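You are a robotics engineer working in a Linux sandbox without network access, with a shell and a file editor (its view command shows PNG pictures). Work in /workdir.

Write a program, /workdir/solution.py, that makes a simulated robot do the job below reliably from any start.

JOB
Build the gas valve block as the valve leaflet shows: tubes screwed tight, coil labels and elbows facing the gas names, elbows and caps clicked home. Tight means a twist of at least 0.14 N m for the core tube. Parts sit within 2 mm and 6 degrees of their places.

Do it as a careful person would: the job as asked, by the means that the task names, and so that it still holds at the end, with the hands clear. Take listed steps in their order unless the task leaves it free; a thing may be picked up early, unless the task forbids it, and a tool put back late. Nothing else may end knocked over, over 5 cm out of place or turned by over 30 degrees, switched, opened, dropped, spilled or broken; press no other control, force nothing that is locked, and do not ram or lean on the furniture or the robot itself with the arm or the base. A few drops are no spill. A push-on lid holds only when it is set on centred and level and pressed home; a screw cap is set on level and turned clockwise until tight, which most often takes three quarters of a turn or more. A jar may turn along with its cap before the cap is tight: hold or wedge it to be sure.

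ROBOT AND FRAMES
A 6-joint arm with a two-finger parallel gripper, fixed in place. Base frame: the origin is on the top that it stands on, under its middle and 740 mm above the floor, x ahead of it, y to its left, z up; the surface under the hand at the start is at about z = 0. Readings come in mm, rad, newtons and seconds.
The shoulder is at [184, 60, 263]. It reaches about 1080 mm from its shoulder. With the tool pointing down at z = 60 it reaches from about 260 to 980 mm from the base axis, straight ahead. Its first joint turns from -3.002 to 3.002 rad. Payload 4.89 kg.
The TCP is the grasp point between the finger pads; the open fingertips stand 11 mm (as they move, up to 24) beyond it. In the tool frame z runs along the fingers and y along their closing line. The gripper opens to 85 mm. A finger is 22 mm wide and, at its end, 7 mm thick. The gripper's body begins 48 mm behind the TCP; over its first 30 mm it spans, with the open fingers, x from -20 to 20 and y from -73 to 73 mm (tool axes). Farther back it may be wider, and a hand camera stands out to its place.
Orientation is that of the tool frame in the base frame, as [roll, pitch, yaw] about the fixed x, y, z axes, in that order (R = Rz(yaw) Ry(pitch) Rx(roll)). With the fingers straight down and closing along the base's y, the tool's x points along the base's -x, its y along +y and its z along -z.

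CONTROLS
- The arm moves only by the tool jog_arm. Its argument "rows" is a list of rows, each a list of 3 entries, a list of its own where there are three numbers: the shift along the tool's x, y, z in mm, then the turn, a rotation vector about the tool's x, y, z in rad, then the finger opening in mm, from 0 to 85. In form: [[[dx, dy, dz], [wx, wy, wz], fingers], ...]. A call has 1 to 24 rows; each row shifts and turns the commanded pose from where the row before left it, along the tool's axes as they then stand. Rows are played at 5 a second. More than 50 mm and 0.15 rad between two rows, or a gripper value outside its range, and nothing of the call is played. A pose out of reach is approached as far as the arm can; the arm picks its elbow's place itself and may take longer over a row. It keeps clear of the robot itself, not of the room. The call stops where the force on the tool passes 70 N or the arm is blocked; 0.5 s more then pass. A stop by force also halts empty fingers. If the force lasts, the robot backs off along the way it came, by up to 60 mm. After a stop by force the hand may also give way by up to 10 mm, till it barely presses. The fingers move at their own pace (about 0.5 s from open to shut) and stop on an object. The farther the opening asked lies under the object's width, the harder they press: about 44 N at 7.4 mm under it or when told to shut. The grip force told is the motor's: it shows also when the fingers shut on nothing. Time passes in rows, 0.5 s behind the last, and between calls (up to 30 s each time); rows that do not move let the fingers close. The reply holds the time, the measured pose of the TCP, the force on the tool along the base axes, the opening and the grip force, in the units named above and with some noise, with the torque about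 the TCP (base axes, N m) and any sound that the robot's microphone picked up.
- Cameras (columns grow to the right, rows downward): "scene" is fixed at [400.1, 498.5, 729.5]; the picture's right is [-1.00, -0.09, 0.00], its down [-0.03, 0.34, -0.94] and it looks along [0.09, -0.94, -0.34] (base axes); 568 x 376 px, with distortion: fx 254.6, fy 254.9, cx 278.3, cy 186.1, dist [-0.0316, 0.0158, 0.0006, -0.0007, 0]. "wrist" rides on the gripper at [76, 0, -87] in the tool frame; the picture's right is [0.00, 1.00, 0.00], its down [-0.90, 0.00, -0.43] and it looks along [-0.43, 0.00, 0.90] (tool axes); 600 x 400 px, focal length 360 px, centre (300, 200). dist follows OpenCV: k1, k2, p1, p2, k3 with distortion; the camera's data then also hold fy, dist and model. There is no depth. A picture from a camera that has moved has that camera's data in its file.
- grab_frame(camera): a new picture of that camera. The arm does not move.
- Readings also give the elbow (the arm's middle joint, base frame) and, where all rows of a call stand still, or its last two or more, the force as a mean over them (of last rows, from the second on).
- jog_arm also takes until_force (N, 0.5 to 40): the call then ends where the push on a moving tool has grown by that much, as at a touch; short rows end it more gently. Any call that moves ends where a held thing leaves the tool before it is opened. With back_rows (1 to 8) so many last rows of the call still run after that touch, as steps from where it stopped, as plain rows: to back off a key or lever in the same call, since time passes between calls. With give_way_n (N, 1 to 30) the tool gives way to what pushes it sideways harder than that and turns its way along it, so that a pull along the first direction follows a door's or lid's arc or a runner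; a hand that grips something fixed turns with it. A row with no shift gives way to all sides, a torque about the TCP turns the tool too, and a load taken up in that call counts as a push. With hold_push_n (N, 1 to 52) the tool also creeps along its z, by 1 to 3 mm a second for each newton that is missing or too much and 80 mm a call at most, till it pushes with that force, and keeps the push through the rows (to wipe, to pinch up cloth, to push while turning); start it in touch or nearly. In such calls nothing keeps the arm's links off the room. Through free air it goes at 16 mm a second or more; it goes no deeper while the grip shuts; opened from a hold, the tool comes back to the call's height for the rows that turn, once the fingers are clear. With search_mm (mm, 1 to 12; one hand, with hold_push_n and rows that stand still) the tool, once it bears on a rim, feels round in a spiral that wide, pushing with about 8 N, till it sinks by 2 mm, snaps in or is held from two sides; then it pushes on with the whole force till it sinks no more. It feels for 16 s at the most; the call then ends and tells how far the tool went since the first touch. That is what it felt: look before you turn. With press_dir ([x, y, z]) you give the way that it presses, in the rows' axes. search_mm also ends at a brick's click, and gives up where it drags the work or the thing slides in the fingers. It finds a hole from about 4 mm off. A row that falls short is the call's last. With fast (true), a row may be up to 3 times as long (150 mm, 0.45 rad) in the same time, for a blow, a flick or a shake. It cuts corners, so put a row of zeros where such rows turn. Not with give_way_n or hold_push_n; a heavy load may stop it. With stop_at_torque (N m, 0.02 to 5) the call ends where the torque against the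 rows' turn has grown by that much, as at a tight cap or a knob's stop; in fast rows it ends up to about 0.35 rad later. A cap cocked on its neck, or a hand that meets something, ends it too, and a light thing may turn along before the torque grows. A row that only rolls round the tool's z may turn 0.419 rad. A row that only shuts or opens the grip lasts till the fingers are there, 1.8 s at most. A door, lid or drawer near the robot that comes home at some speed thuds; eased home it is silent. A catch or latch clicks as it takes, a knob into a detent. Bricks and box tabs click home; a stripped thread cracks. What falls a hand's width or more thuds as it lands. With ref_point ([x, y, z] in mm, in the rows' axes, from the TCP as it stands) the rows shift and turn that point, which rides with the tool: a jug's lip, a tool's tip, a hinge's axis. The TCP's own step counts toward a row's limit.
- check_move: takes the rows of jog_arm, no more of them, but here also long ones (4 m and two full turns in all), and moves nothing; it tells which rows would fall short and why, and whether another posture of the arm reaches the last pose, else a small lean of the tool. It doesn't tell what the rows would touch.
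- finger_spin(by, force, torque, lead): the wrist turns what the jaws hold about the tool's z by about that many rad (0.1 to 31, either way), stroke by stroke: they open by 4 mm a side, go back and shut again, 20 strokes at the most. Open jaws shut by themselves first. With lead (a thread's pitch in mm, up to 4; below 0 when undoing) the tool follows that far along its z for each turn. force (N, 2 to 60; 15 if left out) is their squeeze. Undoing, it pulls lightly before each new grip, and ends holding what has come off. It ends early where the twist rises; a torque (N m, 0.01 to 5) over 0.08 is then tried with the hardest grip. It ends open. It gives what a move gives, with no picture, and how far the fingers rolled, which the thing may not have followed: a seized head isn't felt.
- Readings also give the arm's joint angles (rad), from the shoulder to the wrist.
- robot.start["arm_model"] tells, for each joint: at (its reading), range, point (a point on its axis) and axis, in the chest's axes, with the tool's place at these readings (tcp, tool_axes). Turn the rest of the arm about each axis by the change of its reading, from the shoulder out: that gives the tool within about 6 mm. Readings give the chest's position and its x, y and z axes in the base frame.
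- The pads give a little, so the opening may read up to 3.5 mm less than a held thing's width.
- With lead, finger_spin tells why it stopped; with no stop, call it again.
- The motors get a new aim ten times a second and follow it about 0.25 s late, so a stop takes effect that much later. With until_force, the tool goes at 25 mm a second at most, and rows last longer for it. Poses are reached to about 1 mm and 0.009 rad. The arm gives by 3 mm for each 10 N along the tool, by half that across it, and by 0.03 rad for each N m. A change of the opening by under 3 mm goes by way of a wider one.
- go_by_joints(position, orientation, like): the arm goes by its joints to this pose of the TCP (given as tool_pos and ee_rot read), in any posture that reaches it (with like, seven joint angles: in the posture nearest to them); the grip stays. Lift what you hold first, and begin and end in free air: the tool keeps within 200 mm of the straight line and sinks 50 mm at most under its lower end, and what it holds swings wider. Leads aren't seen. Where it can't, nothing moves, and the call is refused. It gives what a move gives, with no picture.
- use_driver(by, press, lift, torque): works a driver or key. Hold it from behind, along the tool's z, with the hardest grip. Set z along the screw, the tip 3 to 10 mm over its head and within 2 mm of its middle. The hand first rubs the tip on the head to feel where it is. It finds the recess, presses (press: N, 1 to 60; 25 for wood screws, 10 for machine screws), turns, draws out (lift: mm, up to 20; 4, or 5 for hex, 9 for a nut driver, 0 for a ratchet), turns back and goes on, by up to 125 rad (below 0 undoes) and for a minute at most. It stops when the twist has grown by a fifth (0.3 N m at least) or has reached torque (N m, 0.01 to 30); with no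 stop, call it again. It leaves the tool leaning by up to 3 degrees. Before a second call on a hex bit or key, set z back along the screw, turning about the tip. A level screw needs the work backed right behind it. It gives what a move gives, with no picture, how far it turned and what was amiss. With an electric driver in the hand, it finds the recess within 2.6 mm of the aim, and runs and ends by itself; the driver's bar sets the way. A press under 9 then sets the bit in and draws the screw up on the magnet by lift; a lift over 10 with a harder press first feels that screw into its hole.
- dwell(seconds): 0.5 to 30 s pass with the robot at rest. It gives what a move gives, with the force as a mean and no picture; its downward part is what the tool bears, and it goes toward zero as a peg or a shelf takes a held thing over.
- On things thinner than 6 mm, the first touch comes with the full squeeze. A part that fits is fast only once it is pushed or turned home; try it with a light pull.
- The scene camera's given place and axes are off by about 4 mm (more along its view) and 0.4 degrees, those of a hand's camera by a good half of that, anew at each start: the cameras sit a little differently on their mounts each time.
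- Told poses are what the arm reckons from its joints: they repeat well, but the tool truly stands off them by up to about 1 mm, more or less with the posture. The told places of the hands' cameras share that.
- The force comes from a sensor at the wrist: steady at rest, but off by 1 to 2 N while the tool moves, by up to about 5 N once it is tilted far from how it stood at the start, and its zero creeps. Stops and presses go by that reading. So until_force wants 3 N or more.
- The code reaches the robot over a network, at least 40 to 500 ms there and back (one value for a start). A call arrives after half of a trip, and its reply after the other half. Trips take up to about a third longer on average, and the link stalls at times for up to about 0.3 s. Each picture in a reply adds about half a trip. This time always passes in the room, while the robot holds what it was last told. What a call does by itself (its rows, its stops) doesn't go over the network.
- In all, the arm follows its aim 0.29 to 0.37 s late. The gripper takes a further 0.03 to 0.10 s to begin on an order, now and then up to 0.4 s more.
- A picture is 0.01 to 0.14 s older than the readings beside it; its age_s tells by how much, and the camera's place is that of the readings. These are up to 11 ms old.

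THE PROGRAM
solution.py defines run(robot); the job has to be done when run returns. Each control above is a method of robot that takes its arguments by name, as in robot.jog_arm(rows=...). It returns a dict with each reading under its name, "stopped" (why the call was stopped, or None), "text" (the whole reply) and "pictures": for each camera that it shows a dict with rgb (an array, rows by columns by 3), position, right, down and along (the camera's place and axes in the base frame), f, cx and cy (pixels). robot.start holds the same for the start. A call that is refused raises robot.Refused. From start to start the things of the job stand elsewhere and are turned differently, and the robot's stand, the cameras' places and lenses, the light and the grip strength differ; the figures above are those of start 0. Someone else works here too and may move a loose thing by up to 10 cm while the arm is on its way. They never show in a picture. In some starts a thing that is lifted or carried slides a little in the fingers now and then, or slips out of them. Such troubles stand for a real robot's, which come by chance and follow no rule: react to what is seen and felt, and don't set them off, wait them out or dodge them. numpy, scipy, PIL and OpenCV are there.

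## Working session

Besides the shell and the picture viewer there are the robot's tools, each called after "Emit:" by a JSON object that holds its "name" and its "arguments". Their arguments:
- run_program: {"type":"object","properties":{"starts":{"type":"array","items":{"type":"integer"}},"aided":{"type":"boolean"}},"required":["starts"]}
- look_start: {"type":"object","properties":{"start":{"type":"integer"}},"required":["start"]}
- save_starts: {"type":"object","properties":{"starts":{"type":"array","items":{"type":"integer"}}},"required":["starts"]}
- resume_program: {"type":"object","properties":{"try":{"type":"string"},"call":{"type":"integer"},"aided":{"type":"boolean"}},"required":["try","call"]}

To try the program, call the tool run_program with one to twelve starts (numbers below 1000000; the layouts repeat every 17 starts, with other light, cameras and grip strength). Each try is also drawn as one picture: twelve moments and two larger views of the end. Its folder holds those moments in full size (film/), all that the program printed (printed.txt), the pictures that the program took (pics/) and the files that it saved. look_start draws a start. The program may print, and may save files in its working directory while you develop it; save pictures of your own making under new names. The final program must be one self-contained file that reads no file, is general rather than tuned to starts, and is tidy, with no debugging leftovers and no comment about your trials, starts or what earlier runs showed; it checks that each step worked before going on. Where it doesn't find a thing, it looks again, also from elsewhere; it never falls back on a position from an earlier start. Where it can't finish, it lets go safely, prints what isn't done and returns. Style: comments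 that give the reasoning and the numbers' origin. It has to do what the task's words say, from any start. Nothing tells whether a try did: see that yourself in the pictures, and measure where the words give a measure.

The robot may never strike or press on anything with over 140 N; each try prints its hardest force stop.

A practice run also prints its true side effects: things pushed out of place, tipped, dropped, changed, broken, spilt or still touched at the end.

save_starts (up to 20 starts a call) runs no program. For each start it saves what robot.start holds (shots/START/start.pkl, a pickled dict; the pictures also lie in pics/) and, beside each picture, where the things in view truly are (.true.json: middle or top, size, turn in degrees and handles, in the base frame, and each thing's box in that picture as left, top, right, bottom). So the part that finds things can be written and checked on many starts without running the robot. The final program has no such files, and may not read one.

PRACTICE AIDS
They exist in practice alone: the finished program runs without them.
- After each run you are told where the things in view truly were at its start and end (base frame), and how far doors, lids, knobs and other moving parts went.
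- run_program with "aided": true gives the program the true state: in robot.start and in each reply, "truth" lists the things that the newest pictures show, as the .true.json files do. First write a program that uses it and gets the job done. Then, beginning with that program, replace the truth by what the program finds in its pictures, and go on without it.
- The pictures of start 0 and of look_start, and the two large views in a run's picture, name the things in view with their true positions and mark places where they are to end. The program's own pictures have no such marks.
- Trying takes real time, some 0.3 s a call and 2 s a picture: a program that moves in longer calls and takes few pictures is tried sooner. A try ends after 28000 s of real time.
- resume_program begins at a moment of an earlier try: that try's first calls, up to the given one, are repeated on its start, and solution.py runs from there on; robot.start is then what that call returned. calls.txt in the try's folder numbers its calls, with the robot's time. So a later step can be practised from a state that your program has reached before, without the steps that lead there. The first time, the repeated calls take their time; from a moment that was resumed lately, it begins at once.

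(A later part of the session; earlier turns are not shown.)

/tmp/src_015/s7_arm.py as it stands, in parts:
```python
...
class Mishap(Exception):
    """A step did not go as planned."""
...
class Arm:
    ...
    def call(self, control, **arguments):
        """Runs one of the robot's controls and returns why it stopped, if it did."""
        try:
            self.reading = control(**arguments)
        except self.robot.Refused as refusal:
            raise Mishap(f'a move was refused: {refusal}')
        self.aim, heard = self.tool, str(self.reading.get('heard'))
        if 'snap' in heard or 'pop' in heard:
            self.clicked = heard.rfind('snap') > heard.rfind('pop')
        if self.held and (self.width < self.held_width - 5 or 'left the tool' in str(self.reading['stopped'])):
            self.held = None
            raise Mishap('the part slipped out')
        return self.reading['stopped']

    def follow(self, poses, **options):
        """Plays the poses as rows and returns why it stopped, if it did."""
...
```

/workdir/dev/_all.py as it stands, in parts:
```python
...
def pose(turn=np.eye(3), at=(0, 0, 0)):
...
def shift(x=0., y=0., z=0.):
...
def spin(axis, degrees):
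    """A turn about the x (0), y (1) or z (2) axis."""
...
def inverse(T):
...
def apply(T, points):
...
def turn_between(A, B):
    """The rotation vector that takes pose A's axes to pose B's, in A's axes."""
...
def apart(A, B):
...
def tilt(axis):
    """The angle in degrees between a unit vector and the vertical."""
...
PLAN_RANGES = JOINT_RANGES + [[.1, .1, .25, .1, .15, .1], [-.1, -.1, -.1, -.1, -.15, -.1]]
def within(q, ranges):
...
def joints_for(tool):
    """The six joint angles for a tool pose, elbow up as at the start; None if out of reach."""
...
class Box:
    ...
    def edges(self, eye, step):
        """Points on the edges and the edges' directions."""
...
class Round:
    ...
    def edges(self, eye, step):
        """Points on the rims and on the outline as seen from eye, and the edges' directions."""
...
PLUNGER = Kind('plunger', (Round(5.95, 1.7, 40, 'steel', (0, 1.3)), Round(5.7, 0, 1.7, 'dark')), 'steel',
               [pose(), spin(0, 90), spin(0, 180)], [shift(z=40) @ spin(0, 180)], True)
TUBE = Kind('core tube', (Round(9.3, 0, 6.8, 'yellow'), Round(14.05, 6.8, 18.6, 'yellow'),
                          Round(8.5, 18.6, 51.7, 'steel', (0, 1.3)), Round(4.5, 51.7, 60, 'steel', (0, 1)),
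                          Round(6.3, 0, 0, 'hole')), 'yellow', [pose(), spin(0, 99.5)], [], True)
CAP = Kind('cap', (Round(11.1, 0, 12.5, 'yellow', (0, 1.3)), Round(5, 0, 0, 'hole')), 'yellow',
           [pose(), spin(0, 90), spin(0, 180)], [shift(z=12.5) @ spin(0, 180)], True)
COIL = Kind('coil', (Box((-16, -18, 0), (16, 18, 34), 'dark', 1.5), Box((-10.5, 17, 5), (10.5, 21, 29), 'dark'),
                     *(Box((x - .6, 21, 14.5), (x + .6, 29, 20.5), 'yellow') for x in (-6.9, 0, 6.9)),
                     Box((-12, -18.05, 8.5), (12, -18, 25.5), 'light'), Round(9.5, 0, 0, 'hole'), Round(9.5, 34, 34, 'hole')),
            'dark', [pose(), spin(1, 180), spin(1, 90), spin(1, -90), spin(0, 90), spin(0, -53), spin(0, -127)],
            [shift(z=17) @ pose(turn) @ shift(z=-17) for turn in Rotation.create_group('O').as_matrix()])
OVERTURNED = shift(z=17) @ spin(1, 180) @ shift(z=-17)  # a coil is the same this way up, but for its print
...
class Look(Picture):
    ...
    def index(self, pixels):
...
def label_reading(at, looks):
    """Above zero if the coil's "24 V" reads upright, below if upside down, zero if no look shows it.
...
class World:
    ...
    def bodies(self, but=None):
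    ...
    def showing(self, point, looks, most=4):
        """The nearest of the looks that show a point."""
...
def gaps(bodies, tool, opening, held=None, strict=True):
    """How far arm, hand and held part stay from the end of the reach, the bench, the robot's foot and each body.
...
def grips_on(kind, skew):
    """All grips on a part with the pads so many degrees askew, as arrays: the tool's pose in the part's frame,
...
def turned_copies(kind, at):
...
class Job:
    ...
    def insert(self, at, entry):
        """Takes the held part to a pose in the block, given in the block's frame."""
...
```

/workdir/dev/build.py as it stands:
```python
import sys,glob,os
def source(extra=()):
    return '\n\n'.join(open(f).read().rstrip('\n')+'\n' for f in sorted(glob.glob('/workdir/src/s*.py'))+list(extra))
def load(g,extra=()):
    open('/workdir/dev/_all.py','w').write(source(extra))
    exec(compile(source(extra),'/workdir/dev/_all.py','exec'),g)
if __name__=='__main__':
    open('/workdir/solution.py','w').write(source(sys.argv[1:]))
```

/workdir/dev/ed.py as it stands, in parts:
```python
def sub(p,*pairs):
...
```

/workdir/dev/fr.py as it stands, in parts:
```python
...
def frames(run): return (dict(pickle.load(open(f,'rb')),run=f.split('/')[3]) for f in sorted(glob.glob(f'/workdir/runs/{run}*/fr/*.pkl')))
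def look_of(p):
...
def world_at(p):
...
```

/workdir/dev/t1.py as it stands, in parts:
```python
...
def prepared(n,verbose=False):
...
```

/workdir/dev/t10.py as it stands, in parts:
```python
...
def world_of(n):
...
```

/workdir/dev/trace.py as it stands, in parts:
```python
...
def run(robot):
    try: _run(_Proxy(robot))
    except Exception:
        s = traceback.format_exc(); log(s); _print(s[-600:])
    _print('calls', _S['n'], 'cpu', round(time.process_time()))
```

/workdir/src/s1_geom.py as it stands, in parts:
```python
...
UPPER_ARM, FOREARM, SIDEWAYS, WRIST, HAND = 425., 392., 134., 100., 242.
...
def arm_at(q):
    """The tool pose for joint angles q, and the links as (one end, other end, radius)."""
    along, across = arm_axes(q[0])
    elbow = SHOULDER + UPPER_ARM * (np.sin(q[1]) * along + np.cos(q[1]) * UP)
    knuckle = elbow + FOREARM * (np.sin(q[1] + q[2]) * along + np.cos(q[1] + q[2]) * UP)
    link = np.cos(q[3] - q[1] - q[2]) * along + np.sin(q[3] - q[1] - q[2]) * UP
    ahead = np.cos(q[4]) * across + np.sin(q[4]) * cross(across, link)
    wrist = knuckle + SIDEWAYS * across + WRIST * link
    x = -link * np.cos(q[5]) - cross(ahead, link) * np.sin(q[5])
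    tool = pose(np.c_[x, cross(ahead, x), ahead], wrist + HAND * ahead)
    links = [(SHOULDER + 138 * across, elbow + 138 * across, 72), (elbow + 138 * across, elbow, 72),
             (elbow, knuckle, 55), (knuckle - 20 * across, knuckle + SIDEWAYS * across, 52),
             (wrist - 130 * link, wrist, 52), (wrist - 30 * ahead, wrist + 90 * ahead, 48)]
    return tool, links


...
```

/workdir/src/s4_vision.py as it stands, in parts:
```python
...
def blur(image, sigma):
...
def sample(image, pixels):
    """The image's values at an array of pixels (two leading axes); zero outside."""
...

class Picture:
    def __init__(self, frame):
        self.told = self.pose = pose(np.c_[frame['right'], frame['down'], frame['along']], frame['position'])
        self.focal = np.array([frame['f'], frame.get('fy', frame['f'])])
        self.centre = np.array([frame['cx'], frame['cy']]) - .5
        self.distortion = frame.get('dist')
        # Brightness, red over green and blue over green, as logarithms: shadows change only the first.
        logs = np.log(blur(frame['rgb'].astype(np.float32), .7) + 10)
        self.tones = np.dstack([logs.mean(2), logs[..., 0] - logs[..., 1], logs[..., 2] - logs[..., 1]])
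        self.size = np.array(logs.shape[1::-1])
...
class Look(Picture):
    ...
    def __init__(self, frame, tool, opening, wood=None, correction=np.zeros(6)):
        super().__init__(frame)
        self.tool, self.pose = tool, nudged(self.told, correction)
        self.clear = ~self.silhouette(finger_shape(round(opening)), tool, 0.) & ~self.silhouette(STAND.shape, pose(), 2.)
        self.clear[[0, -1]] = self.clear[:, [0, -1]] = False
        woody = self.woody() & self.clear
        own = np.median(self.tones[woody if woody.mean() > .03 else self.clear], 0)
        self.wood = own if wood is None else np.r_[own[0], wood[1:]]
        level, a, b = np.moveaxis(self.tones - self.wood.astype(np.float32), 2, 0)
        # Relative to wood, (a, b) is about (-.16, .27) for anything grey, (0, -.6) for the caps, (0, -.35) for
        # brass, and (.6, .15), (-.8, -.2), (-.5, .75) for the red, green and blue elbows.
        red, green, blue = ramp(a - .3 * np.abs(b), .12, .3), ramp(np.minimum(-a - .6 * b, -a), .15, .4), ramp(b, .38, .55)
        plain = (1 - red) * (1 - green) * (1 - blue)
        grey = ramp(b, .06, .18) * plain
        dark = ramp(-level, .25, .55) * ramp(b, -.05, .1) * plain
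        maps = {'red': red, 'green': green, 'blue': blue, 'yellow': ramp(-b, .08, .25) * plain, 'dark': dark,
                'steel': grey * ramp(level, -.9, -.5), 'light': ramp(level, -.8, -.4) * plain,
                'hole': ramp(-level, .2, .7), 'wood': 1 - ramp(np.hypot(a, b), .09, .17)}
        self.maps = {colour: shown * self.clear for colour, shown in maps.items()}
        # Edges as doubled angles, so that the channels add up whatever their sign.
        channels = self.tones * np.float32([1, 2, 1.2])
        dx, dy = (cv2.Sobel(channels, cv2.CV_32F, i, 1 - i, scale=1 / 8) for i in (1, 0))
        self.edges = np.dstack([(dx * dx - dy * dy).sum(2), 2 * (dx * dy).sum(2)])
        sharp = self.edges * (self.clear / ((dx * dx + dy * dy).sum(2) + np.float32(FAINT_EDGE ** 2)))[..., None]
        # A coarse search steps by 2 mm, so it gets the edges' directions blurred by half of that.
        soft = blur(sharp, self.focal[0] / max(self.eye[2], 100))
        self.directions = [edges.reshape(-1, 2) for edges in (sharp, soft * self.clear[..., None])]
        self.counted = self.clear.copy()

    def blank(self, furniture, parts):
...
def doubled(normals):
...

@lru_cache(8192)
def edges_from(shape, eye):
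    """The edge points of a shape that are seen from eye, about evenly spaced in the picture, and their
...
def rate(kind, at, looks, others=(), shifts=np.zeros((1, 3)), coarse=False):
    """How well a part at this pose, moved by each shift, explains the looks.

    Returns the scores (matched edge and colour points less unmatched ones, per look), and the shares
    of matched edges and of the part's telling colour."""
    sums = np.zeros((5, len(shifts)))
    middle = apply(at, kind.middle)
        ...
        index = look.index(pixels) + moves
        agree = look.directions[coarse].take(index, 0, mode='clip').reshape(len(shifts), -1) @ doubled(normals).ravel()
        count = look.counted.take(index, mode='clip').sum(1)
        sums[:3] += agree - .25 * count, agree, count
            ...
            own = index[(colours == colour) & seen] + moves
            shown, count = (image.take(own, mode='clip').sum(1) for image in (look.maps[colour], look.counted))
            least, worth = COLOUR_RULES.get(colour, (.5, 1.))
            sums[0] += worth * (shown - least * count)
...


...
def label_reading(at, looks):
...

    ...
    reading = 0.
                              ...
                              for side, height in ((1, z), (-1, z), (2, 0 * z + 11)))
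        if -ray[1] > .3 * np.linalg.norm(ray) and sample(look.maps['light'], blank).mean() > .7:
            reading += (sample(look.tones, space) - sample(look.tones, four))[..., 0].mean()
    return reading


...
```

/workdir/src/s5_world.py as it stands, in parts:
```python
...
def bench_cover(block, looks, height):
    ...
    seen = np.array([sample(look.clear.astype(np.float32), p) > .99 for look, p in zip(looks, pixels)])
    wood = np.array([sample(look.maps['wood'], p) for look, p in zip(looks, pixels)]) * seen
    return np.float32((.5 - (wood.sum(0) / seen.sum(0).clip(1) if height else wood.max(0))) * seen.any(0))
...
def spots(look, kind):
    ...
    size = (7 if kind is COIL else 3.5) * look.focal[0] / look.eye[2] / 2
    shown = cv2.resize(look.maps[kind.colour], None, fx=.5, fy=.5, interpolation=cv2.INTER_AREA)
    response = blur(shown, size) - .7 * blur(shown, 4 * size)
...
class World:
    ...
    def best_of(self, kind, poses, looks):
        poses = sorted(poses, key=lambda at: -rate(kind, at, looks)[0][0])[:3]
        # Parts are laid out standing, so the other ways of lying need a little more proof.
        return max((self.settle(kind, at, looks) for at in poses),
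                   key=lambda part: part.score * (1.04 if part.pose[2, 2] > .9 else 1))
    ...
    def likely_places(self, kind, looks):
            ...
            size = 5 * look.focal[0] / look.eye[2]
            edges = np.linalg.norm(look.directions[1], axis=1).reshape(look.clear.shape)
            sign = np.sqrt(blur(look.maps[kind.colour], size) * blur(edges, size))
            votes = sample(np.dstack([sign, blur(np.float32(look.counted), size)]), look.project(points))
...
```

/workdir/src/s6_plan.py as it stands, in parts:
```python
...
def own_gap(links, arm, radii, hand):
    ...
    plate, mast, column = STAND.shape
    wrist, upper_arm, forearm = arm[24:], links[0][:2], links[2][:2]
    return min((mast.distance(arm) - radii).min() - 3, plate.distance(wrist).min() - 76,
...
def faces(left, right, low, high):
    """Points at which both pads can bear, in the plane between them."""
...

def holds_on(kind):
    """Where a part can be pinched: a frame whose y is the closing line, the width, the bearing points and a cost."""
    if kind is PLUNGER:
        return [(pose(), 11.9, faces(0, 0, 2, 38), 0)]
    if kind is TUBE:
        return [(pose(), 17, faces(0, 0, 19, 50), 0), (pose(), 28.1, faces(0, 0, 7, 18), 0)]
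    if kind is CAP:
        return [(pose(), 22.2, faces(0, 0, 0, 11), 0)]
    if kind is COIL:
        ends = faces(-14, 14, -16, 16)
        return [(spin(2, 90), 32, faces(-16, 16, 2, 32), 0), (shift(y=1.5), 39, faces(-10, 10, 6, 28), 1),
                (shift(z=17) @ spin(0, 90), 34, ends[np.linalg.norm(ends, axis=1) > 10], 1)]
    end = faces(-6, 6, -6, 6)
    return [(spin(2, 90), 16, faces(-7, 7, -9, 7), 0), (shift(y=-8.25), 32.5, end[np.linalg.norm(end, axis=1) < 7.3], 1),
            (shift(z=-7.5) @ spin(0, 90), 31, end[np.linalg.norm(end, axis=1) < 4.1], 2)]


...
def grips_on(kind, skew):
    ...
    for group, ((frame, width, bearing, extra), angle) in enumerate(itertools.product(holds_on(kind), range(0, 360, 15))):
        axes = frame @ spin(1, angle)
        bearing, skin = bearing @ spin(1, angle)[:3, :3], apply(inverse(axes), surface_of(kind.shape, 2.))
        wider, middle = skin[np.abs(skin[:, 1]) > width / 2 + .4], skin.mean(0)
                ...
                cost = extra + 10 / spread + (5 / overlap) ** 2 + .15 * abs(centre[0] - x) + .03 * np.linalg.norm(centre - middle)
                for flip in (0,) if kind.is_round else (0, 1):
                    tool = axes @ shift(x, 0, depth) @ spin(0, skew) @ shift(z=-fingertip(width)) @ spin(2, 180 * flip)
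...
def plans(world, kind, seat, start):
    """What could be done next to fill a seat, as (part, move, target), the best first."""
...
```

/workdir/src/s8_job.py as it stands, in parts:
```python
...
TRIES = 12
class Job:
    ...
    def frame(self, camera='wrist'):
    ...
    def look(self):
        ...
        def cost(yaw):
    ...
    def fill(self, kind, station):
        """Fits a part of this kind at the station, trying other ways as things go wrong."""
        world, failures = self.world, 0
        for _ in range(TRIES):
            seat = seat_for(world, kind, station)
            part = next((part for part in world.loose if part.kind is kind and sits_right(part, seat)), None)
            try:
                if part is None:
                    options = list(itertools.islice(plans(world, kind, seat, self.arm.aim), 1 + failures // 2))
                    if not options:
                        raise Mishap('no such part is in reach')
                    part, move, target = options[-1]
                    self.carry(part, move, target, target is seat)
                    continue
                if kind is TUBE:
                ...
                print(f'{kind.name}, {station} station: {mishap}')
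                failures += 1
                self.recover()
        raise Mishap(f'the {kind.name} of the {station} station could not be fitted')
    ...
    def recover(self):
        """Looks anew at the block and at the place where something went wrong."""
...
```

```bash
cd /workdir && cat dev/fr.py dev/t10.py dev/ed.py dev/lg.sh dev/vw.py; ls runs | tail -30; df -h . | tail -1; free -m
```

```text
import sys,os; sys.path.insert(0,'/workdir/dev')
import build,pickle,glob,time
build.load(globals())
np.set_printoptions(precision=2,suppress=True,linewidth=200,legacy='1.25')
K={k.name:k for k in STOCK}
NAME={'coil':'valve coil','plunger':'valve plunger','cap':'coil cap','core tube':'core tube',**{c+' elbow':c+' hose elbow' for c in STATIONS}}
def frame(run,n): return pickle.load(open(glob.glob(f'/workdir/runs/{run}*/fr/{n:04d}.pkl')[0],'rb'))
def frames(run): return (dict(pickle.load(open(f,'rb')),run=f.split('/')[3]) for f in sorted(glob.glob(f'/workdir/runs/{run}*/fr/*.pkl')))
def look_of(p):
    l=Look(p,p['tool'],p['width'],p['wood'],p['correction']); l.rgb=p['rgb']; return l
def world_at(p):
    w=World(p['block'])
    for name,at,fitted in p['parts']: (w.fitted if fitted else w.loose).append(Part(K[name],at))
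    return w
def overlay(l,items,k=2):
    im=cv2.resize(l.rgb[...,::-1],None,fx=k,fy=k,interpolation=cv2.INTER_CUBIC)
    for shape,at,*rest in items:
        pts,_=outline(shape,at,l,*rest)
        for q in (l.project(apply(at,pts))+.5)*k: cv2.circle(im,tuple(q.astype(int)),1,(0,0,255),-1)
    return im

def world_full(run,p):
    w=world_at(p); f=f'/workdir/v/map_{run}.pkl'
    if not os.path.exists(f):
        fs=[q for q in frames(run) if q['wood'] is not None][:12]
        for q in fs: q['correction']=p['correction']
        w.map_bench([look_of(q) for q in fs])
        pickle.dump(([r.pose for r in w.racks],w.leaflet.pose,w.clutter.shape[0].maps),open(f,'wb'))
    r,l,m=pickle.load(open(f,'rb')); g=Ground(np.zeros((2,2),bool)) if 0 else Ground.__new__(Ground); g.maps=m
    w.racks=[Body(PLUNGER_RACK,r[0]),Body(COIL_RACK,r[1])]; w.leaflet=Body(LEAFLET,l); w.clutter=Body((g,),w.block.pose)
    return w
def err(part,truth):
    c=[x for x in truth if x['name']==NAME[part.kind.name]]
    if not c: return 'none'
    x=min(c,key=lambda x:np.linalg.norm(part.middle-x['centre']))
    return f"err {(part.middle-x['centre']).round(1)} tilt {tilt(part.pose[:3,2]):.0f}/{x['tilt']}"
from t1 import *
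np.set_printoptions(legacy='1.25')
def world_of(n):
    import os
    B,L,T=prepared(n); w=World(B); w.map_bench(L)
    K={k.name:k for k in STOCK}
    w.loose=[Part(K[a],P,1,1,1) for a,P in pickle.load(open(f'../v/loose{n}.pkl','rb'))]
    if n==108: w.loose.append(Part(PLUNGER,shift(154.5,-160),1,1,1))
    return w
if __name__=='__main__':
  for n in map(int,sys.argv[1:]):
    w=world_of(n); now=w.block.pose@view_pose((0,0,43),300,-90,25); out=[]; t0=time.time()
    for kinds in ([PLUNGER]*3,[TUBE]*3,list(ELBOWS.values()),[COIL]*3,[CAP]*3):
        for kind,st in zip(kinds,STATIONS):
          seat=seat_for(w,kind,st)
          for k in range(4):
            o=next(plans(w,kind,seat,now),None)
            if not o:
                p=[p for p in w.loose if p.kind is kind][0]; out.append(f'\n   NONE {kind.name} tilt {tilt(p.pose[:3,2]):.0f} {p.middle.round()} {apply(inverse(w.block.pose),p.middle).round()}\n'); break
            p,m,tg=o
            r1=next(routes(w.bodies(),now,m.pick@shift(z=-HOVER),m.opening),None)
            held=Part(p.kind,m.held); now=shift(z=tg.entry+15)@m.place
            sw=is_in(p,seat) and swivel(w,p,m.pick,seat.poses[0],m.width)
            r2=sw or next(routes(w.bodies(p),m.way_out[-1]@m.pick,now,m.width,held),None); now=m.place@shift(z=-HOVER)
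            p.pose=m.place@held.pose
            tag='' if tg is seat else f' PORT{np.degrees(turn_between(seat.poses[0],p.pose)[2]):.0f}' if tg.entry else ' BENCH'
            if m.cost>3.5 or tag or not(r1 and r2) or k: out.append(f"{p.kind.name[:4]}{tag} {m.cost:.1f} w{m.width:.0f}+{m.opening-m.width:.0f} l{tilt(-m.pick[:3,2]):.0f}/{tilt(-m.place[:3,2]):.0f}{' sw' if sw else ''}{' aside' if m.way_out[0][2,3]<20 else ''}{'' if r1 else ' NOROUTE1'}{'' if r2 else ' NOROUTE2'} |")
            if tg is seat: break
          w.loose.remove(p); w.fitted.append(Part(kind,seat.poses[0]@shift(z=-3*(kind is TUBE))))
    print(n,round(time.time()-t0),'s',*out,flush=True)
def sub(p,*pairs):
    p='/workdir/'+p; s=open(p).read()
    for a,b in pairs:
        assert s.count(a)==1,(p,a,s.count(a))
        s=s.replace(a,b)
    open(p,'w').write(s)
#!/bin/bash
# lg.sh run from-pattern count
sed -n "/$2/,\$p" /workdir/runs/$1*/log.txt | sed 's/^ *//' | grep -v "grab wrist\|^> sight\|^= \[\|jog [0-9]*  -> .* w85" | sed "s/{'until_force': \([0-9.]*\)}/u\1/; s/'press_dir.*}//" | cut -c1-${4:-150} | head -${3:-40}
# vw.py run:n[:x,y,z] ... -> crops round a block-frame point
from fr import *
ims=[]
for a in sys.argv[1:]:
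    run,n,*r=a.split(':'); p=frame(run,int(n)); l=look_of(p); im=p['rgb'][...,::-1]
    if r:
        h=int(r[1]) if len(r)>1 else 100
        c=l.project(apply(p['block'],[float(v) for v in r[0].split(',')])).astype(int); c=np.clip(c,0,[599,399])
        im=cv2.copyMakeBorder(im,h,h,h,h,0)[c[1]:c[1]+2*h,c[0]:c[0]+2*h]; im=cv2.resize(im,(400,400),interpolation=cv2.INTER_CUBIC)
    im=im.copy(); cv2.putText(im,f'{run[-3:]}:{n}',(4,16),0,.55,(255,255,0),1); ims.append(im)
cols=3 if ims[0].shape[1]==400 else 2
while len(ims)%cols and len(ims)>cols: ims.append(ims[0]*0)
cv2.imwrite('/workdir/v/a.png',np.vstack([np.hstack(ims[i:i+cols]) for i in range(0,len(ims),cols)]))
012_start114
012_start115
012_start116
012_start118
013_start101
013_start106
014_start106
015_start119
015_start120
015_start121
015_start122
015_start123
015_start124
015_start125
015_start126
016_start127
016_start128
016_start129
016_start130
016_start131
016_start132
016_start133
016_start134
016_start135
016_start137
016_start139
016_start142
017_start131
018_start131
019_start131
/dev/vda        252G  3.6G   78G   5% /
               total        used        free      shared  buff/cache   available
Mem:            3984         350        3595          13         263        3633
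Swap:              0           0           0
```

```bash
cd /workdir/dev && export OMP_NUM_THREADS=1 && cp -r ../src /tmp/src_016 && cat > /tmp/e1.py <<'EOF'
import sys; sys.path.insert(0,'/workdir/dev')
from ed import sub
sub('src/s1_geom.py',
("""             (elbow, knuckle, 55), (knuckle - 20 * across, knuckle + SIDEWAYS * across, 52),
             (wrist - 130 * link, wrist, 52), (wrist - 30 * ahead, wrist + 90 * ahead, 48)]""",
"""             (elbow, knuckle, 55), (knuckle - 20 * across, knuckle + SIDEWAYS * across, 56),
             (wrist - 130 * link, wrist, 56), (wrist - 30 * ahead, wrist + 90 * ahead, 52),
             (knuckle - 35 * across, knuckle + 35 * across, 72)]"""))
sub('src/s6_plan.py',("arm[24:], links","arm[24:48], links"))
sub('src/s7_arm.py',("""        return self.reading['stopped']

    def follow""","""        if 'leant on' in self.reading['text']:
            raise Mishap('the arm touched something')
        return self.reading['stopped']

    def follow"""))
EOF
python /tmp/e1.py; grep -h "leant" -r ../runs/01[789]*/log.txt ../runs/01[789]*/printed.txt | head -5; ls ../runs/019_start131; cat t1.py | head -40
```

```text
the forearm leant on something, up to 68 N
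620 0.6 knuckle [-33. 616.  67.] cap [-162.  571.   50.] tool z 69.0 None ['the forearm leant on something, up to 46 N'] ["joints allow a turn about the tool's z of", 'the forearm leant on something, up to 46 N', 'hardest press of base, trunk or arm so far']
620 1.0 knuckle [-33. 615.  68.] cap [-163.  579.   42.] tool z 115.0 None ['the forearm leant on something, up to 36 N'] ["joints allow a turn about the tool's z of", 'the forearm leant on something, up to 36 N', 'hardest press of base, trunk or arm so far']
780 0.6 knuckle [-55. 771.  62.] cap [-184.  727.   45.] tool z 63.0 None ['the forearm leant on something, up to 7 N'] ["joints allow a turn about the tool's z of", 'the forearm leant on something, up to 7 N', 'hardest press of base, trunk or arm so far']
780 1.57 knuckle [-57. 774.  63.] cap [-190.  754.   33.] tool z 164.0 None ['the forearm leant on something, up to 5 N'] ["joints allow a turn about the tool's z of", 'the forearm leant on something, up to 5 N', 'hardest press of base, trunk or arm so far']
calls.txt
film
film.png
pics
printed.txt
solution.py
import build,time
from sv import *
build.load(globals())
np.set_printoptions(precision=2,suppress=True,linewidth=200)
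ALL=list(range(102,117))+[100,118]
def truth_of(d):
    T={}
    for p in d['pics']:
        for x in p['truth']: T[(x['name'],round(x['centre'][0]/4),round(x['centre'][1]/4))]=x
    return list(T.values())
def prepared(n,verbose=False):
    d=survey(n); t=time.time()
    import os
    f=f'/workdir/v/cal{n}.pkl'
    if verbose or not os.path.exists(f):
        L=[Look(p,p['tool'],85) for p in d['pics'][:5]]
        s2,B2=spot_block(L[:2]); 
        B3,corr,m=calibrate(B2,L,np.zeros(6)); B0=B3; c0=corr
        wood=np.median([k.wood for k in L],0)
        L=[Look(p,p['tool'],85,wood,corr) for p in d['pics']]
        B3,corr,m=calibrate(B3,L,corr)
        pickle.dump((B3,corr,wood),open(f,'wb'))
    B3,corr,wood=pickle.load(open(f,'rb'))
    L=[Look(p,p['tool'],85,wood,corr) for p in d['pics']]
    for l,p in zip(L,d['pics']): l.rgb=p['rgb']; l.tag=p['tag']
    T=truth_of(d)
    if verbose:
        tr=[x for x in T if 'manifold' in x['name']][0]
        print(n,(inverse(B3)@B0)[:3,3],B3[2,3].round(2),'err',apply(inverse(B3),tr['centre']),round(np.degrees(np.arctan2(B3[1,0],B3[0,0]))-tr['yaw'],1)%360,corr[:3],corr[3:]*1000,(corr-c0)[:3],(corr-c0)[3:]*1000,round(m,2),round(time.time()-t,1))
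    return B3,L,T
if __name__=='__main__':
    for n in ALL: prepared(n,True)grep: ../runs/01[789]*/log.txt: No such file or directory
```

```bash
cd /workdir/dev && export OMP_NUM_THREADS=1 && cat > t20.py <<'EOF'
from fr import *
# label readings of the coils at the survey, per look
for run in sorted(glob.glob('/workdir/runs/01[256]_*')):
    run=run.split('/')[-1]
    fs=[]; last=None
    for q in frames(run):
        if q['wood'] is not None and len(fs)<12: fs.append(q)
        if q['parts'] and sum(n=='coil' for n,_,_ in q['parts'])==3: last=q; break
    if last is None: continue
    for q in fs: q['correction']=last['correction']
    L=[look_of(q) for q in fs]; w=world_at(last)
    out=[]
    for p in w.loose:
        if p.kind is COIL:
            at=p.pose if p.pose[2,2]>-.5 else p.pose@OVERTURNED
            V=w.showing(p.middle,L)
            r=[]
            for l in V:
                ray=apply(inverse(at),l.eye)-(0,-18,17); v=label_reading(at,[l])
                if v: r.append(f'{v:.2f}@{-ray[1]/np.linalg.norm(ray):.2f}')
            out.append(f"t{tilt(p.pose[:3,2]):.0f}:"+','.join(r))
    print(run[-3:],*out,sep=' | ',flush=True)
EOF
python t20.py
```

```text
119 | t0:0.23@0.35 | t0:0.35@0.48 | t0:0.28@0.36
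120 | t0:0.23@0.64 | t0: | t0:0.15@0.32
121 | t0:0.31@0.57 | t0: | t8:
122 | t0: | t0: | t0:
123 | t0: | t0: | t0:
124 | t0:0.20@0.43,0.19@0.36 | t0: | t0:
125 | t0: | t0: | t0:
126 | t1:0.31@0.40 | t0: | t10:
127 | t0:0.19@0.49 | t0: | t0:0.28@0.68,0.19@0.40
130 | t0: | t0:0.37@0.55 | t0:
131 | t179: | t0: | t180:
132 | t0:0.23@0.35 | t0: | t0:
134 | t0: | t180: | t0:
135 | t0:0.17@0.33 | t0: | t9:
137 | t0: | t0: | t0:0.29@0.31
139 | t0: | t0: | t0:
142 | t0: | t0: | t0:
```

```bash
cd /workdir/dev && export OMP_NUM_THREADS=1 && cat > /tmp/e2.py <<'EOF'
import sys; sys.path.insert(0,'/workdir/dev')
from ed import sub
sub('src/s5_world.py',
("""        poses = sorted(poses, key=lambda at: -rate(kind, at, looks)[0][0])[:3]
        # Parts are laid out standing, so the other ways of lying need a little more proof.
""","""        # Parts are laid out standing, so the other ways of lying need a little more proof, and a coil counts
        # as upside down only where its label says so.
        poses = [at @ OVERTURNED if kind is COIL and at[2, 2] < 0 else at for at in poses]
        poses = sorted(poses, key=lambda at: -rate(kind, at, looks)[0][0])[:3]
"""),
("look.maps['wood'], p)","look.shown('wood'), p)"),
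("cv2.resize(look.maps[kind.colour],","cv2.resize(look.shown(kind.colour),"),
("""            edges = np.linalg.norm(look.directions[1], axis=1).reshape(look.clear.shape)
            sign = np.sqrt(blur(look.maps[kind.colour], size) * blur(edges, size))""",
"""            edges = np.linalg.norm(look.directions[1] / np.float32(FULL), axis=1).reshape(look.clear.shape)
            sign = np.sqrt(blur(look.shown(kind.colour), size) * blur(edges, size))"""))
sub('src/s4_vision.py',
("""        self.maps = {colour: shown * self.clear for colour, shown in maps.items()}
""","""        self.maps = {colour: packed(shown * self.clear) for colour, shown in maps.items()}
"""),
("""        self.directions = [edges.reshape(-1, 2) for edges in (sharp, soft * self.clear[..., None])]
        self.counted = self.clear.copy()
""","""        self.directions = [packed(edges).reshape(-1, 2) for edges in (sharp, soft * self.clear[..., None])]
        self.counted, self.tones = self.clear.copy(), self.tones.astype(np.float16)

    def shown(self, colour):
        return self.maps[colour] / np.float32(FULL)
"""),
("""class Picture:
""","""FULL = 127


def packed(image):
    \"\"\"Values from -1 to 1 as bytes, for a search keeps dozens of pictures.\"\"\"
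    return np.rint(image * FULL).astype(np.int8)


class Picture:
"""),
("""        agree = look.directions[coarse].take(index, 0, mode='clip').reshape(len(shifts), -1) @ doubled(normals).ravel()
""","""        directions = look.directions[coarse].take(index, 0, mode='clip').reshape(len(shifts), -1)
        agree = directions @ doubled(normals).ravel() / FULL
"""),
("""            shown, count = (image.take(own, mode='clip').sum(1) for image in (look.maps[colour], look.counted))
""","""            shown, count = look.maps[colour].take(own, mode='clip').sum(1) / FULL, look.counted.take(own, mode='clip').sum(1)
"""),
("""sample(look.maps['light'], blank).mean() > .7:
            reading += (sample(look.tones, space) - sample(look.tones, four))[..., 0].mean()""",
"""sample(look.shown('light'), blank).mean() > .7:
            level = np.float32(look.tones[..., 0])
            reading += (sample(level, space) - sample(level, four)).mean()"""),
("""@lru_cache(8192)
def edges_from""","""@lru_cache(4096)
def edges_from"""),
("""@lru_cache(8192)
def patches_from""","""@lru_cache(4096)
def patches_from"""))
sub('src/s6_plan.py',
("""def holds_on(kind):
    \"\"\"Where a part can be pinched: a frame whose y is the closing line, the width, the bearing points and a cost.\"\"\"
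    if kind is PLUNGER:
        return [(pose(), 11.9, faces(0, 0, 2, 38), 0)]
    if kind is TUBE:
        return [(pose(), 17, faces(0, 0, 19, 50), 0), (pose(), 28.1, faces(0, 0, 7, 18), 0)]
    if kind is CAP:
        return [(pose(), 22.2, faces(0, 0, 0, 11), 0)]
    if kind is COIL:
        ends = faces(-14, 14, -16, 16)
        return [(spin(2, 90), 32, faces(-16, 16, 2, 32), 0), (shift(y=1.5), 39, faces(-10, 10, 6, 28), 1),
                (shift(z=17) @ spin(0, 90), 34, ends[np.linalg.norm(ends, axis=1) > 10], 1)]
    end = faces(-6, 6, -6, 6)
    return [(spin(2, 90), 16, faces(-7, 7, -9, 7), 0), (shift(y=-8.25), 32.5, end[np.linalg.norm(end, axis=1) < 7.3], 1),
            (shift(z=-7.5) @ spin(0, 90), 31, end[np.linalg.norm(end, axis=1) < 4.1], 2)]
""","""def by_the_ends(low, high, outer, inner=0):
    \"\"\"The frame, width and bearing points of a pinch along a part's z, on faces between two radii.\"\"\"
    points = faces(-16, 16, -16, 16)
    radii = np.linalg.norm(points, axis=1)
    return shift(z=(low + high) / 2) @ spin(0, 90), high - low, points[(radii >= inner) & (radii < outer)]


def holds_on(kind):
    \"\"\"Where a part can be pinched: a frame whose y is the closing line, the width, the bearing points and a cost.\"\"\"
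    if kind is PLUNGER:
        return [(pose(), 11.9, faces(0, 0, 2, 38), 0), (*by_the_ends(0, 40, 4.7), 2)]
    if kind is TUBE:
        return [(pose(), 17, faces(0, 0, 19, 50), 0), (pose(), 28.1, faces(0, 0, 7, 18), 0), (*by_the_ends(0, 60, 4.1), 3)]
    if kind is CAP:
        return [(pose(), 22.2, faces(0, 0, 0, 11), 0), (*by_the_ends(0, 12.5, 9.7, 5), 1)]
    if kind is COIL:
        return [(spin(2, 90), 32, faces(-16, 16, 2, 32), 0), (shift(y=1.5), 39, faces(-10, 10, 6, 28), 1),
                (*by_the_ends(0, 34, 19, 10), 1)]
    hose = faces(-6, 6, -6, 6)
    return [(spin(2, 90), 16, faces(-7, 7, -9, 7), 0), (shift(y=-8.25), 32.5, hose[np.linalg.norm(hose, axis=1) < 7.3], 1),
            (*by_the_ends(-23, 8, 4.1), 2)]
"""),
("""        axes = frame @ spin(1, angle)
""","""        # The turns of a round part about its axis are tried later, and they include the mirrored side grips.
        axial = kind.is_round and abs(frame[2, 1]) > .5
        if axial and angle:
            continue
        axes = frame @ spin(1, angle)
"""),
("for flip in (0,) if kind.is_round else (0, 1):","for flip in (0, 1) if axial or not kind.is_round else (0,):"))
sub('src/s8_job.py',
("""        world, failures = self.world, 0
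        for _ in range(TRIES):
""","""        world, failed = self.world, []
        for _ in range(TRIES):
"""),
("""            try:
                if part is None:
                    options = list(itertools.islice(plans(world, kind, seat, self.arm.aim), 1 + failures // 2))
                    if not options:
                        raise Mishap('no such part is in reach')
                    part, move, target = options[-1]
""","""            try:
                if part is None:
                    part, move, target = next_plan(plans(world, kind, seat, self.arm.aim), failed)
"""),
("""                failures += 1
                self.recover()""","""                self.recover()"""))
EOF
echo
```

```text
(no output)
```

```bash
cd /workdir/dev && export OMP_NUM_THREADS=1 && python - <<'EOF'
s=open('/tmp/e2.py').read()
i=s.index("sub('src/s8_job.py'")
s=s[:i]+'''sub('src/s8_job.py',
("""        world, failures = self.world, 0
        for _ in range(TRIES):
""","""        world, tried, stuck = self.world, [], 0
        for _ in range(TRIES):
"""),
("""                    options = list(itertools.islice(plans(world, kind, seat, self.arm.aim), 1 + failures // 2))
                    if not options:
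                        raise Mishap('no such part is in reach')
                    part, move, target = options[-1]
""","""                    plan = fresh_plan(plans(world, kind, seat, self.arm.aim), tried)
                    stuck = 0 if plan else stuck + 1
                    if not plan:
                        raise Mishap('no such part is in reach')
                    part, move, target = plan
                    tried.append(move.pick)
"""),
("""                failures += 1
                self.recover()""","""                if stuck > 2:
                    break
                self.recover()"""))
open('/workdir/src/s6_plan.py','a').write("""

def fresh_plan(options, tried):
    \\"\\"\\"The first of the plans whose pick has not been tried twice already, else the first of all, if any.\\"\\"\\"
    first = None
    for option in options:
        first, pick = first or option, option[1].pick
        if sum(apart(pick, other) < 10 and np.linalg.norm(turn_between(pick, other)) < .2 for other in tried) < 2:
            return option
    return first
""")
'''
exec(s)
EOF
sed -i "s/_print('calls', _S\['n'\], 'cpu', round(time.process_time()))/import resource; _print('calls', _S['n'], 'cpu', round(time.process_time()), 'MB', resource.getrusage(0).ru_maxrss >> 10)/" trace.py
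tail -15 ../src/s6_plan.py; (python t10.py 100 102 103 104 105 106 107 108 > /tmp/a.txt &  python t10.py 109 110 111 112 113 114 115 116 118 > /tmp/b.txt; wait); cat /tmp/a.txt /tmp/b.txt
```

```text
    # In the last resort the fingers may brush the leaflet's edge, which gives way by a centimetre without harm.
    brushed = copy(world)
    brushed.leaflet = Body((Tent(-200, 200),), world.leaflet.pose @ shift(y=10))
    for part in parts:
        yield from ((part, *option) for option in on_the_bench(brushed, part, start))


def fresh_plan(options, tried):
    """The first of the plans whose pick has not been tried twice already, else the first of all, if any."""
    first = None
    for option in options:
        first, pick = first or option, option[1].pick
        if sum(apart(pick, other) < 10 and np.linalg.norm(turn_between(pick, other)) < .2 for other in tried) < 2:
            return option
    return first
100 33 s plun 3.6 w12+16 l0/0 | plun 3.6 w12+16 l0/0 | core 5.2 w17+16 l30/30 | gree PORT75 11.5 w32+16 l30/60 | gree 7.3 w16+16 l30/30 sw | red  BENCH 4.9 w32+16 l0/0 | red  14.0 w32+16 l60/30 | blue 4.7 w16+16 l22/15 | coil 4.2 w32+16 l15/15 | cap 7.7 w22+16 l0/0 | cap 7.7 w22+16 l0/0 | cap 7.8 w22+16 l0/0 |
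102 42 s core 3.6 w17+16 l0/0 | core 11.4 w17+16 l55/45 | gree BENCH 6.8 w32+16 l0/0 | gree 13.5 w32+16 l45/45 | red  PORT-165 4.7 w16+16 l7/30 | red  8.8 w16+16 l0/0 | blue PORT60 11.9 w32+16 l45/45 | blue 5.0 w16+16 l15/15 sw | coil 3.5 w32+16 l0/0 | coil 5.0 w32+16 l30/30 | cap 7.7 w22+16 l0/0 | cap 7.8 w22+16 l0/0 | cap 8.2 w22+16 l0/0 |
103 23 s plun 3.9 w12+16 l15/15 | gree BENCH 14.9 w31+16 l45/45 | gree 14.1 w32+16 l45/45 | red  BENCH 6.3 w32+16 l15/15 | red  14.2 w32+16 l60/30 | blue 4.9 w16+16 l22/15 | coil 3.6 w32+16 l0/0 | cap 7.8 w22+16 l0/0 | cap 8.5 w22+16 l0/0 | cap 9.4 w22+16 l15/15 |
104 25 s plun 3.5 w12+16 l0/0 | core 3.6 w17+16 l0/0 | gree BENCH 7.2 w32+16 l0/0 | gree 13.1 w32+16 l30/60 | red  BENCH 4.9 w32+16 l0/0 | red  13.9 w32+16 l60/30 | blue PORT180 5.6 w16+16 l8/45 | blue 8.8 w16+16 l0/0 | cap 7.7 w22+16 l0/0 | cap 8.0 w22+16 l0/0 | cap 14.3 w22+16 l45/45 aside |
105 21 s gree 16.6 w32+8 l30/60 | red  BENCH 5.6 w32+16 l0/0 | red  13.9 w32+16 l60/30 | blue 4.7 w16+16 l22/15 | cap 7.9 w22+16 l0/0 | cap 8.9 w22+16 l0/0 | cap 9.7 w22+16 l15/15 |
106 29 s core 4.0 w17+16 l15/15 | core 3.9 w17+16 l15/15 | gree BENCH 8.7 w32+16 l0/0 | gree 13.6 w32+16 l45/45 | red  PORT-60 11.5 w32+16 l45/45 | red  5.0 w16+16 l15/15 sw | blue 5.1 w16+16 l22/15 | coil 3.6 w32+16 l0/0 | cap 7.7 w22+16 l0/0 | cap 8.1 w22+16 l0/0 | cap 9.5 w22+16 l15/15 |
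107 28 s plun 8.7 w12+16 l45/45 | core 4.0 w17+16 l15/15 | gree 16.5 w32+16 l45/45 | red  PORT-45 12.1 w32+16 l30/60 | red  4.4 w16+16 l0/0 sw | blue 4.5 w16+16 l22/15 | coil 5.0 w39+16 l0/0 | cap 7.7 w22+16 l0/0 | cap 8.4 w22+16 l0/0 | cap 9.4 w22+16 l15/15 |
108 40 s plun 4.0 w12+16 l15/15 | plun 8.4 w12+16 l30/30 aside | plun 8.3 w12+16 l45/45 aside | gree BENCH 8.1 w32+16 l30/30 | gree PORT135 12.7 w32+16 l60/30 | gree 9.8 w16+16 l0/0 | red  BENCH 8.7 w32+16 l30/30 aside | red  PORT-30 12.7 w32+16 l60/30 | red  3.8 w16+16 l0/0 sw | blue BENCH 6.4 w16+16 l15/15 | blue PORT30 9.6 w16+16 l30/60 | blue 3.6 w16+16 l0/0 sw | cap 7.7 w22+16 l0/0 | cap 8.3 w22+16 l0/0 | cap 8.1 w22+16 l0/0 |
109 36 s plun 3.6 w12+16 l0/0 | gree BENCH 4.9 w32+16 l0/0 | gree 13.6 w32+16 l45/45 | red  PORT-45 13.2 w32+16 l30/60 | red  4.4 w16+16 l0/0 sw | blue 5.6 w16+16 l22/15 | cap 7.7 w22+16 l0/0 | cap 8.0 w22+16 l0/0 | cap 9.3 w22+16 l15/15 |
110 33 s gree BENCH 9.3 w31+16 l15/15 | gree 13.6 w32+16 l30/60 | red  PORT-75 16.8 w32+8 l30/60 | red  7.2 w16+16 l30/30 sw | blue 5.2 w16+16 l22/15 | coil 4.6 w32+16 l30/30 | cap 7.8 w22+16 l0/0 | cap 8.1 w22+16 l0/0 | cap 11.2 w22+16 l30/30 |
111 21 s gree BENCH 11.5 w31+16 l15/15 | gree 13.9 w32+16 l45/45 | red  BENCH 8.2 w31+16 l0/0 | red  14.9 w32+16 l60/30 | blue 4.7 w16+16 l22/15 | coil 3.6 w32+16 l0/0 | cap 7.7 w22+16 l0/0 | cap 7.7 w22+16 l0/0 | cap 8.3 w22+16 l0/0 |
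112 24 s plun 6.3 w12+16 l30/30 | core 3.9 w17+16 l15/15 | core 4.1 w17+16 l15/15 | gree BENCH 6.8 w32+16 l0/0 | gree 14.3 w32+16 l45/45 | red  BENCH 7.4 w32+16 l15/15 | red  14.3 w32+16 l60/30 | blue 4.7 w16+16 l22/15 | coil 3.5 w32+16 l0/0 | cap 7.7 w22+16 l0/0 | cap 7.7 w22+16 l0/0 | cap 8.0 w22+16 l0/0 |
113 35 s plun 4.3 w12+16 l15/15 | core 3.6 w17+16 l0/0 | core 3.6 w17+16 l0/0 | gree PORT45 16.0 w32+16 l45/45 | gree 4.3 w16+16 l0/0 sw | blue BENCH 12.3 w32+16 l38/38 | 
   NONE red elbow tilt 90 [450. 896.   8.] [-247.  211.    8.]
 blue 5.1 w16+16 l22/15 | cap 7.7 w22+16 l0/0 | cap 8.4 w22+16 l0/0 | cap 8.3 w22+16 l0/0 |
114 40 s plun 4.3 w12+16 l15/15 | core 3.9 w17+16 l15/15 | gree PORT75 12.4 w32+16 l30/60 | gree 7.4 w16+16 l30/30 sw | red  PORT-45 11.8 w32+16 l30/60 | red  4.4 w16+16 l0/0 sw | blue PORT180 4.5 w16+16 l7/30 | blue 8.8 w16+16 l0/0 | coil 5.1 w32+16 l30/30 | cap 7.7 w22+16 l0/0 | cap 7.8 w22+16 l0/0 | cap 8.1 w22+16 l0/0 |
115 22 s core 3.8 w17+16 l0/0 | gree 13.0 w32+16 l30/60 | red  15.8 w32+8 l60/30 | blue PORT-165 4.7 w16+16 l7/30 | blue 8.7 w16+16 l0/0 | coil 3.6 w32+16 l1/0 | cap 7.7 w22+16 l0/0 | cap 7.7 w22+16 l0/0 | cap 8.0 w22+16 l0/0 |
116 33 s core 3.9 w17+16 l15/15 | core 5.2 w17+16 l30/30 | gree BENCH 5.0 w16+16 l16/15 | gree 10.1 w16+16 l30/60 | red  BENCH 16.7 w32+8 l21/10 | red  PORT-30 11.9 w32+16 l45/45 | red  3.7 w16+16 l0/0 sw | blue PORT-165 5.9 w16+16 l7/30 | blue 8.8 w16+16 l0/0 | cap 7.7 w22+16 l0/0 | cap 7.7 w22+16 l0/0 | cap 8.0 w22+16 l0/0 |
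118 14 s core 3.8 w17+16 l15/15 | gree 10.7 w16+16 l30/60 | red  BENCH 9.7 w32+16 l30/30 | red  14.8 w32+16 l60/30 | blue 4.7 w16+16 l22/15 | coil 4.5 w32+16 l24/30 | coil 5.1 w32+16 l30/30 | cap 7.7 w22+16 l0/0 | cap 14.4 w22+16 l45/45 | cap 17.2 w22+16 l60/60 |
```

```bash
cd /workdir/dev && export OMP_NUM_THREADS=1 && cat > t21.py <<'EOF'
from t10 import *
B,L,T=prepared(113); w=world_of(113)
p=[p for p in w.loose if p.kind.name=='red elbow'][0]
print('block',B[:3,3],np.degrees(np.arctan2(B[1,0],B[0,0])))
print('part',p.pose.round(2),apply(inverse(B),p.middle))
print('leaflet',(inverse(B)@w.leaflet.pose).round(2))
print('in leaflet',(inverse(w.leaflet.pose)@p.pose).round(2))
for x in T:
    if 'elbow' in x['name'] or 'leaf' in x['name']: print(x['name'],x['centre'],x['size'],x['yaw'])
V=w.showing(p.middle,L)
ims=[l.rgb[...,::-1] for l in V[:2]]
cv2.imwrite('../v/a.png',np.hstack(ims))
EOF
python t21.py
```

```text
block [239.08 649.6   -0.06] -90.07671530792477
part [[  0.    -0.26  -0.97 440.6 ]
 [  0.     0.97  -0.26 902.09]
 [  1.     0.     0.     8.  ]
 [  0.     0.     0.     1.  ]] [-246.77  210.59    8.06]
leaflet [[  1.     0.02   0.     7.31]
 [ -0.02   1.    -0.   164.03]
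 [  0.    -0.     1.     0.  ]
 [  0.     0.     0.     1.  ]]
in leaflet [[  -0.     -0.96    0.28 -260.83]
 [   0.     -0.28   -0.96   31.33]
 [   1.      0.      0.      8.06]
 [   0.      0.      0.      1.  ]]
green hose elbow [57.0, 738.0, 8.0] [16.0, 32.0, 31.0] -32.0
red hose elbow [449.0, 897.0, 8.0] [16.0, 32.0, 31.0] -59.0
blue hose elbow [408.0, 941.0, 9.0] [16.0, 32.0, 31.0] -7.0
valve leaflet [499.0, 641.0, 133.0] [420.0, 193.0, 265.0] -91.0
```

View /workdir/v/a.png

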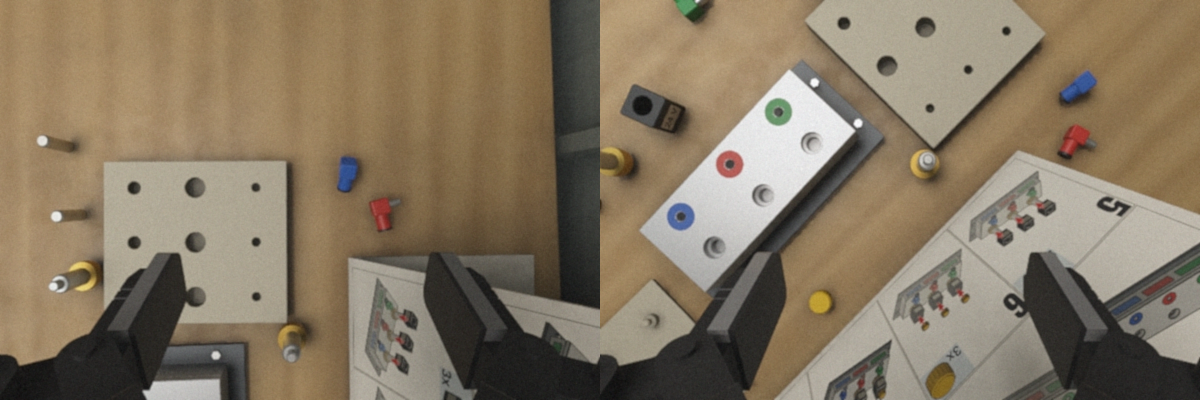

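```bash
cd /workdir/dev && export OMP_NUM_THREADS=1 && cat > t22.py <<'EOF'
from t10 import *
def table(w,p,top=14):
    rows=[]
    others=w.bodies(p)
    for skew,twist in ((0,0),(-10,0),(10,0),(-20,0),(20,0),(0,-20),(0,20)):
        tools,widths,costs,groups,corners=grips_on(p.kind,skew)
        tw=shift(*p.middle)@spin(2,twist)@shift(*-p.middle)@p.pose
        for at in turned_copies(p.kind,tw):
          room=(corners@at[2]).min(1); lean=np.degrees(np.arccos(np.clip(-tools[:,:3,2]@at[2,:3],-1,1)))
          ok=np.nonzero((room>1.3)&(lean<70))[0]
          for g in set(groups[ok]):
            ks=ok[groups[ok]==g]; k=ks[np.argmin(costs[ks])]
            tool=at@tools[k]
            G=[gaps(others,tool@shift(z=-b),widths[k]+8,None,False) for b in (0,14,30,45,60)]
            if any(x is None for x in G): continue
            G=np.min(G,0); q=joints_for(tool)
            rows.append((G.min(),skew,twist,widths[k],round(lean[k]),round(costs[k],1),within(q,PLAN_RANGES),G.argmin(),G[:6].round(),q.round(2)))
    rows.sort(key=lambda r:-r[0])
    for r in rows[:top]: print(round(r[0],1),*r[1:])
    print(len(rows))
if __name__=='__main__':
    w=world_of(113)
    p=[p for p in w.loose if p.kind.name=='red elbow'][0]
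    w.loose=[q for q in w.loose if q.kind.name!='blue elbow']
    table(w,p)
EOF
python t22.py
```

```text
-2.9 10 0 32.5 46 5.3 False 5 [ 0.  2. 20. 20. 20. -3.] [ 1.2   1.7   0.    2.07  2.3  -2.28]
-9.4 0 0 32.5 45 4.3 True 5 [20.  2. 20. 20. 20. -9.] [ 1.18  1.45  0.57  2.57  2.16 -2.4 ]
-11.0 0 0 32.5 30 4.0 True 5 [ 20.   3.  20.  20.  20. -11.] [1.13 1.43 0.45 2.24 1.96 0.79]
-11.0 0 0 32.5 30 4.0 True 5 [ 20.   3.  20.  20.  20. -11.] [ 1.13  1.43  0.45  2.24  1.96 -2.35]
-13.3 10 0 32.5 46 5.3 False 7 [ 0. -2. 20. 20. 20. -3.] [1.2  1.7  0.   2.07 2.3  0.87]
-13.5 0 0 32.5 45 4.3 True 7 [20. -1. 20. 20. 20. -9.] [1.18 1.45 0.57 2.57 2.16 0.74]
-17.5 -10 0 32.5 46 5.3 True 5 [ 20.  -2.  20.  15.  20. -17.] [1.14 1.38 0.76 2.84 2.01 0.64]
-17.5 -10 0 32.5 46 5.3 True 5 [ 20.   2.  20.  15.  20. -17.] [ 1.14  1.38  0.76  2.84  2.01 -2.5 ]
-21.0 0 20 32.5 45 4.3 True 5 [ 20.  -1.  20.  13.  20. -21.] [1.12 1.34 0.84 2.91 1.92 0.37]
-21.0 0 20 32.5 45 4.3 True 5 [ 20.   2.  20.  13.  20. -21.] [ 1.12  1.34  0.84  2.91  1.92 -2.77]
-22.0 -10 0 32.5 31 5.5 True 5 [ 20.   3.  20.  20.  20. -22.] [1.09 1.33 0.7  2.53 1.82 0.72]
-22.0 -10 0 32.5 31 5.5 True 5 [ 20.   3.  20.  20.  20. -22.] [ 1.09  1.33  0.7   2.53  1.82 -2.43]
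-22.6 0 20 32.5 30 4.0 True 5 [ 20.   3.  20.  20.  20. -23.] [1.09 1.33 0.71 2.51 1.8  0.42]
-22.6 0 20 32.5 30 4.0 True 5 [ 20.   3.  20.  20.  20. -23.] [ 1.09  1.33  0.71  2.51  1.8  -2.72]
62
```

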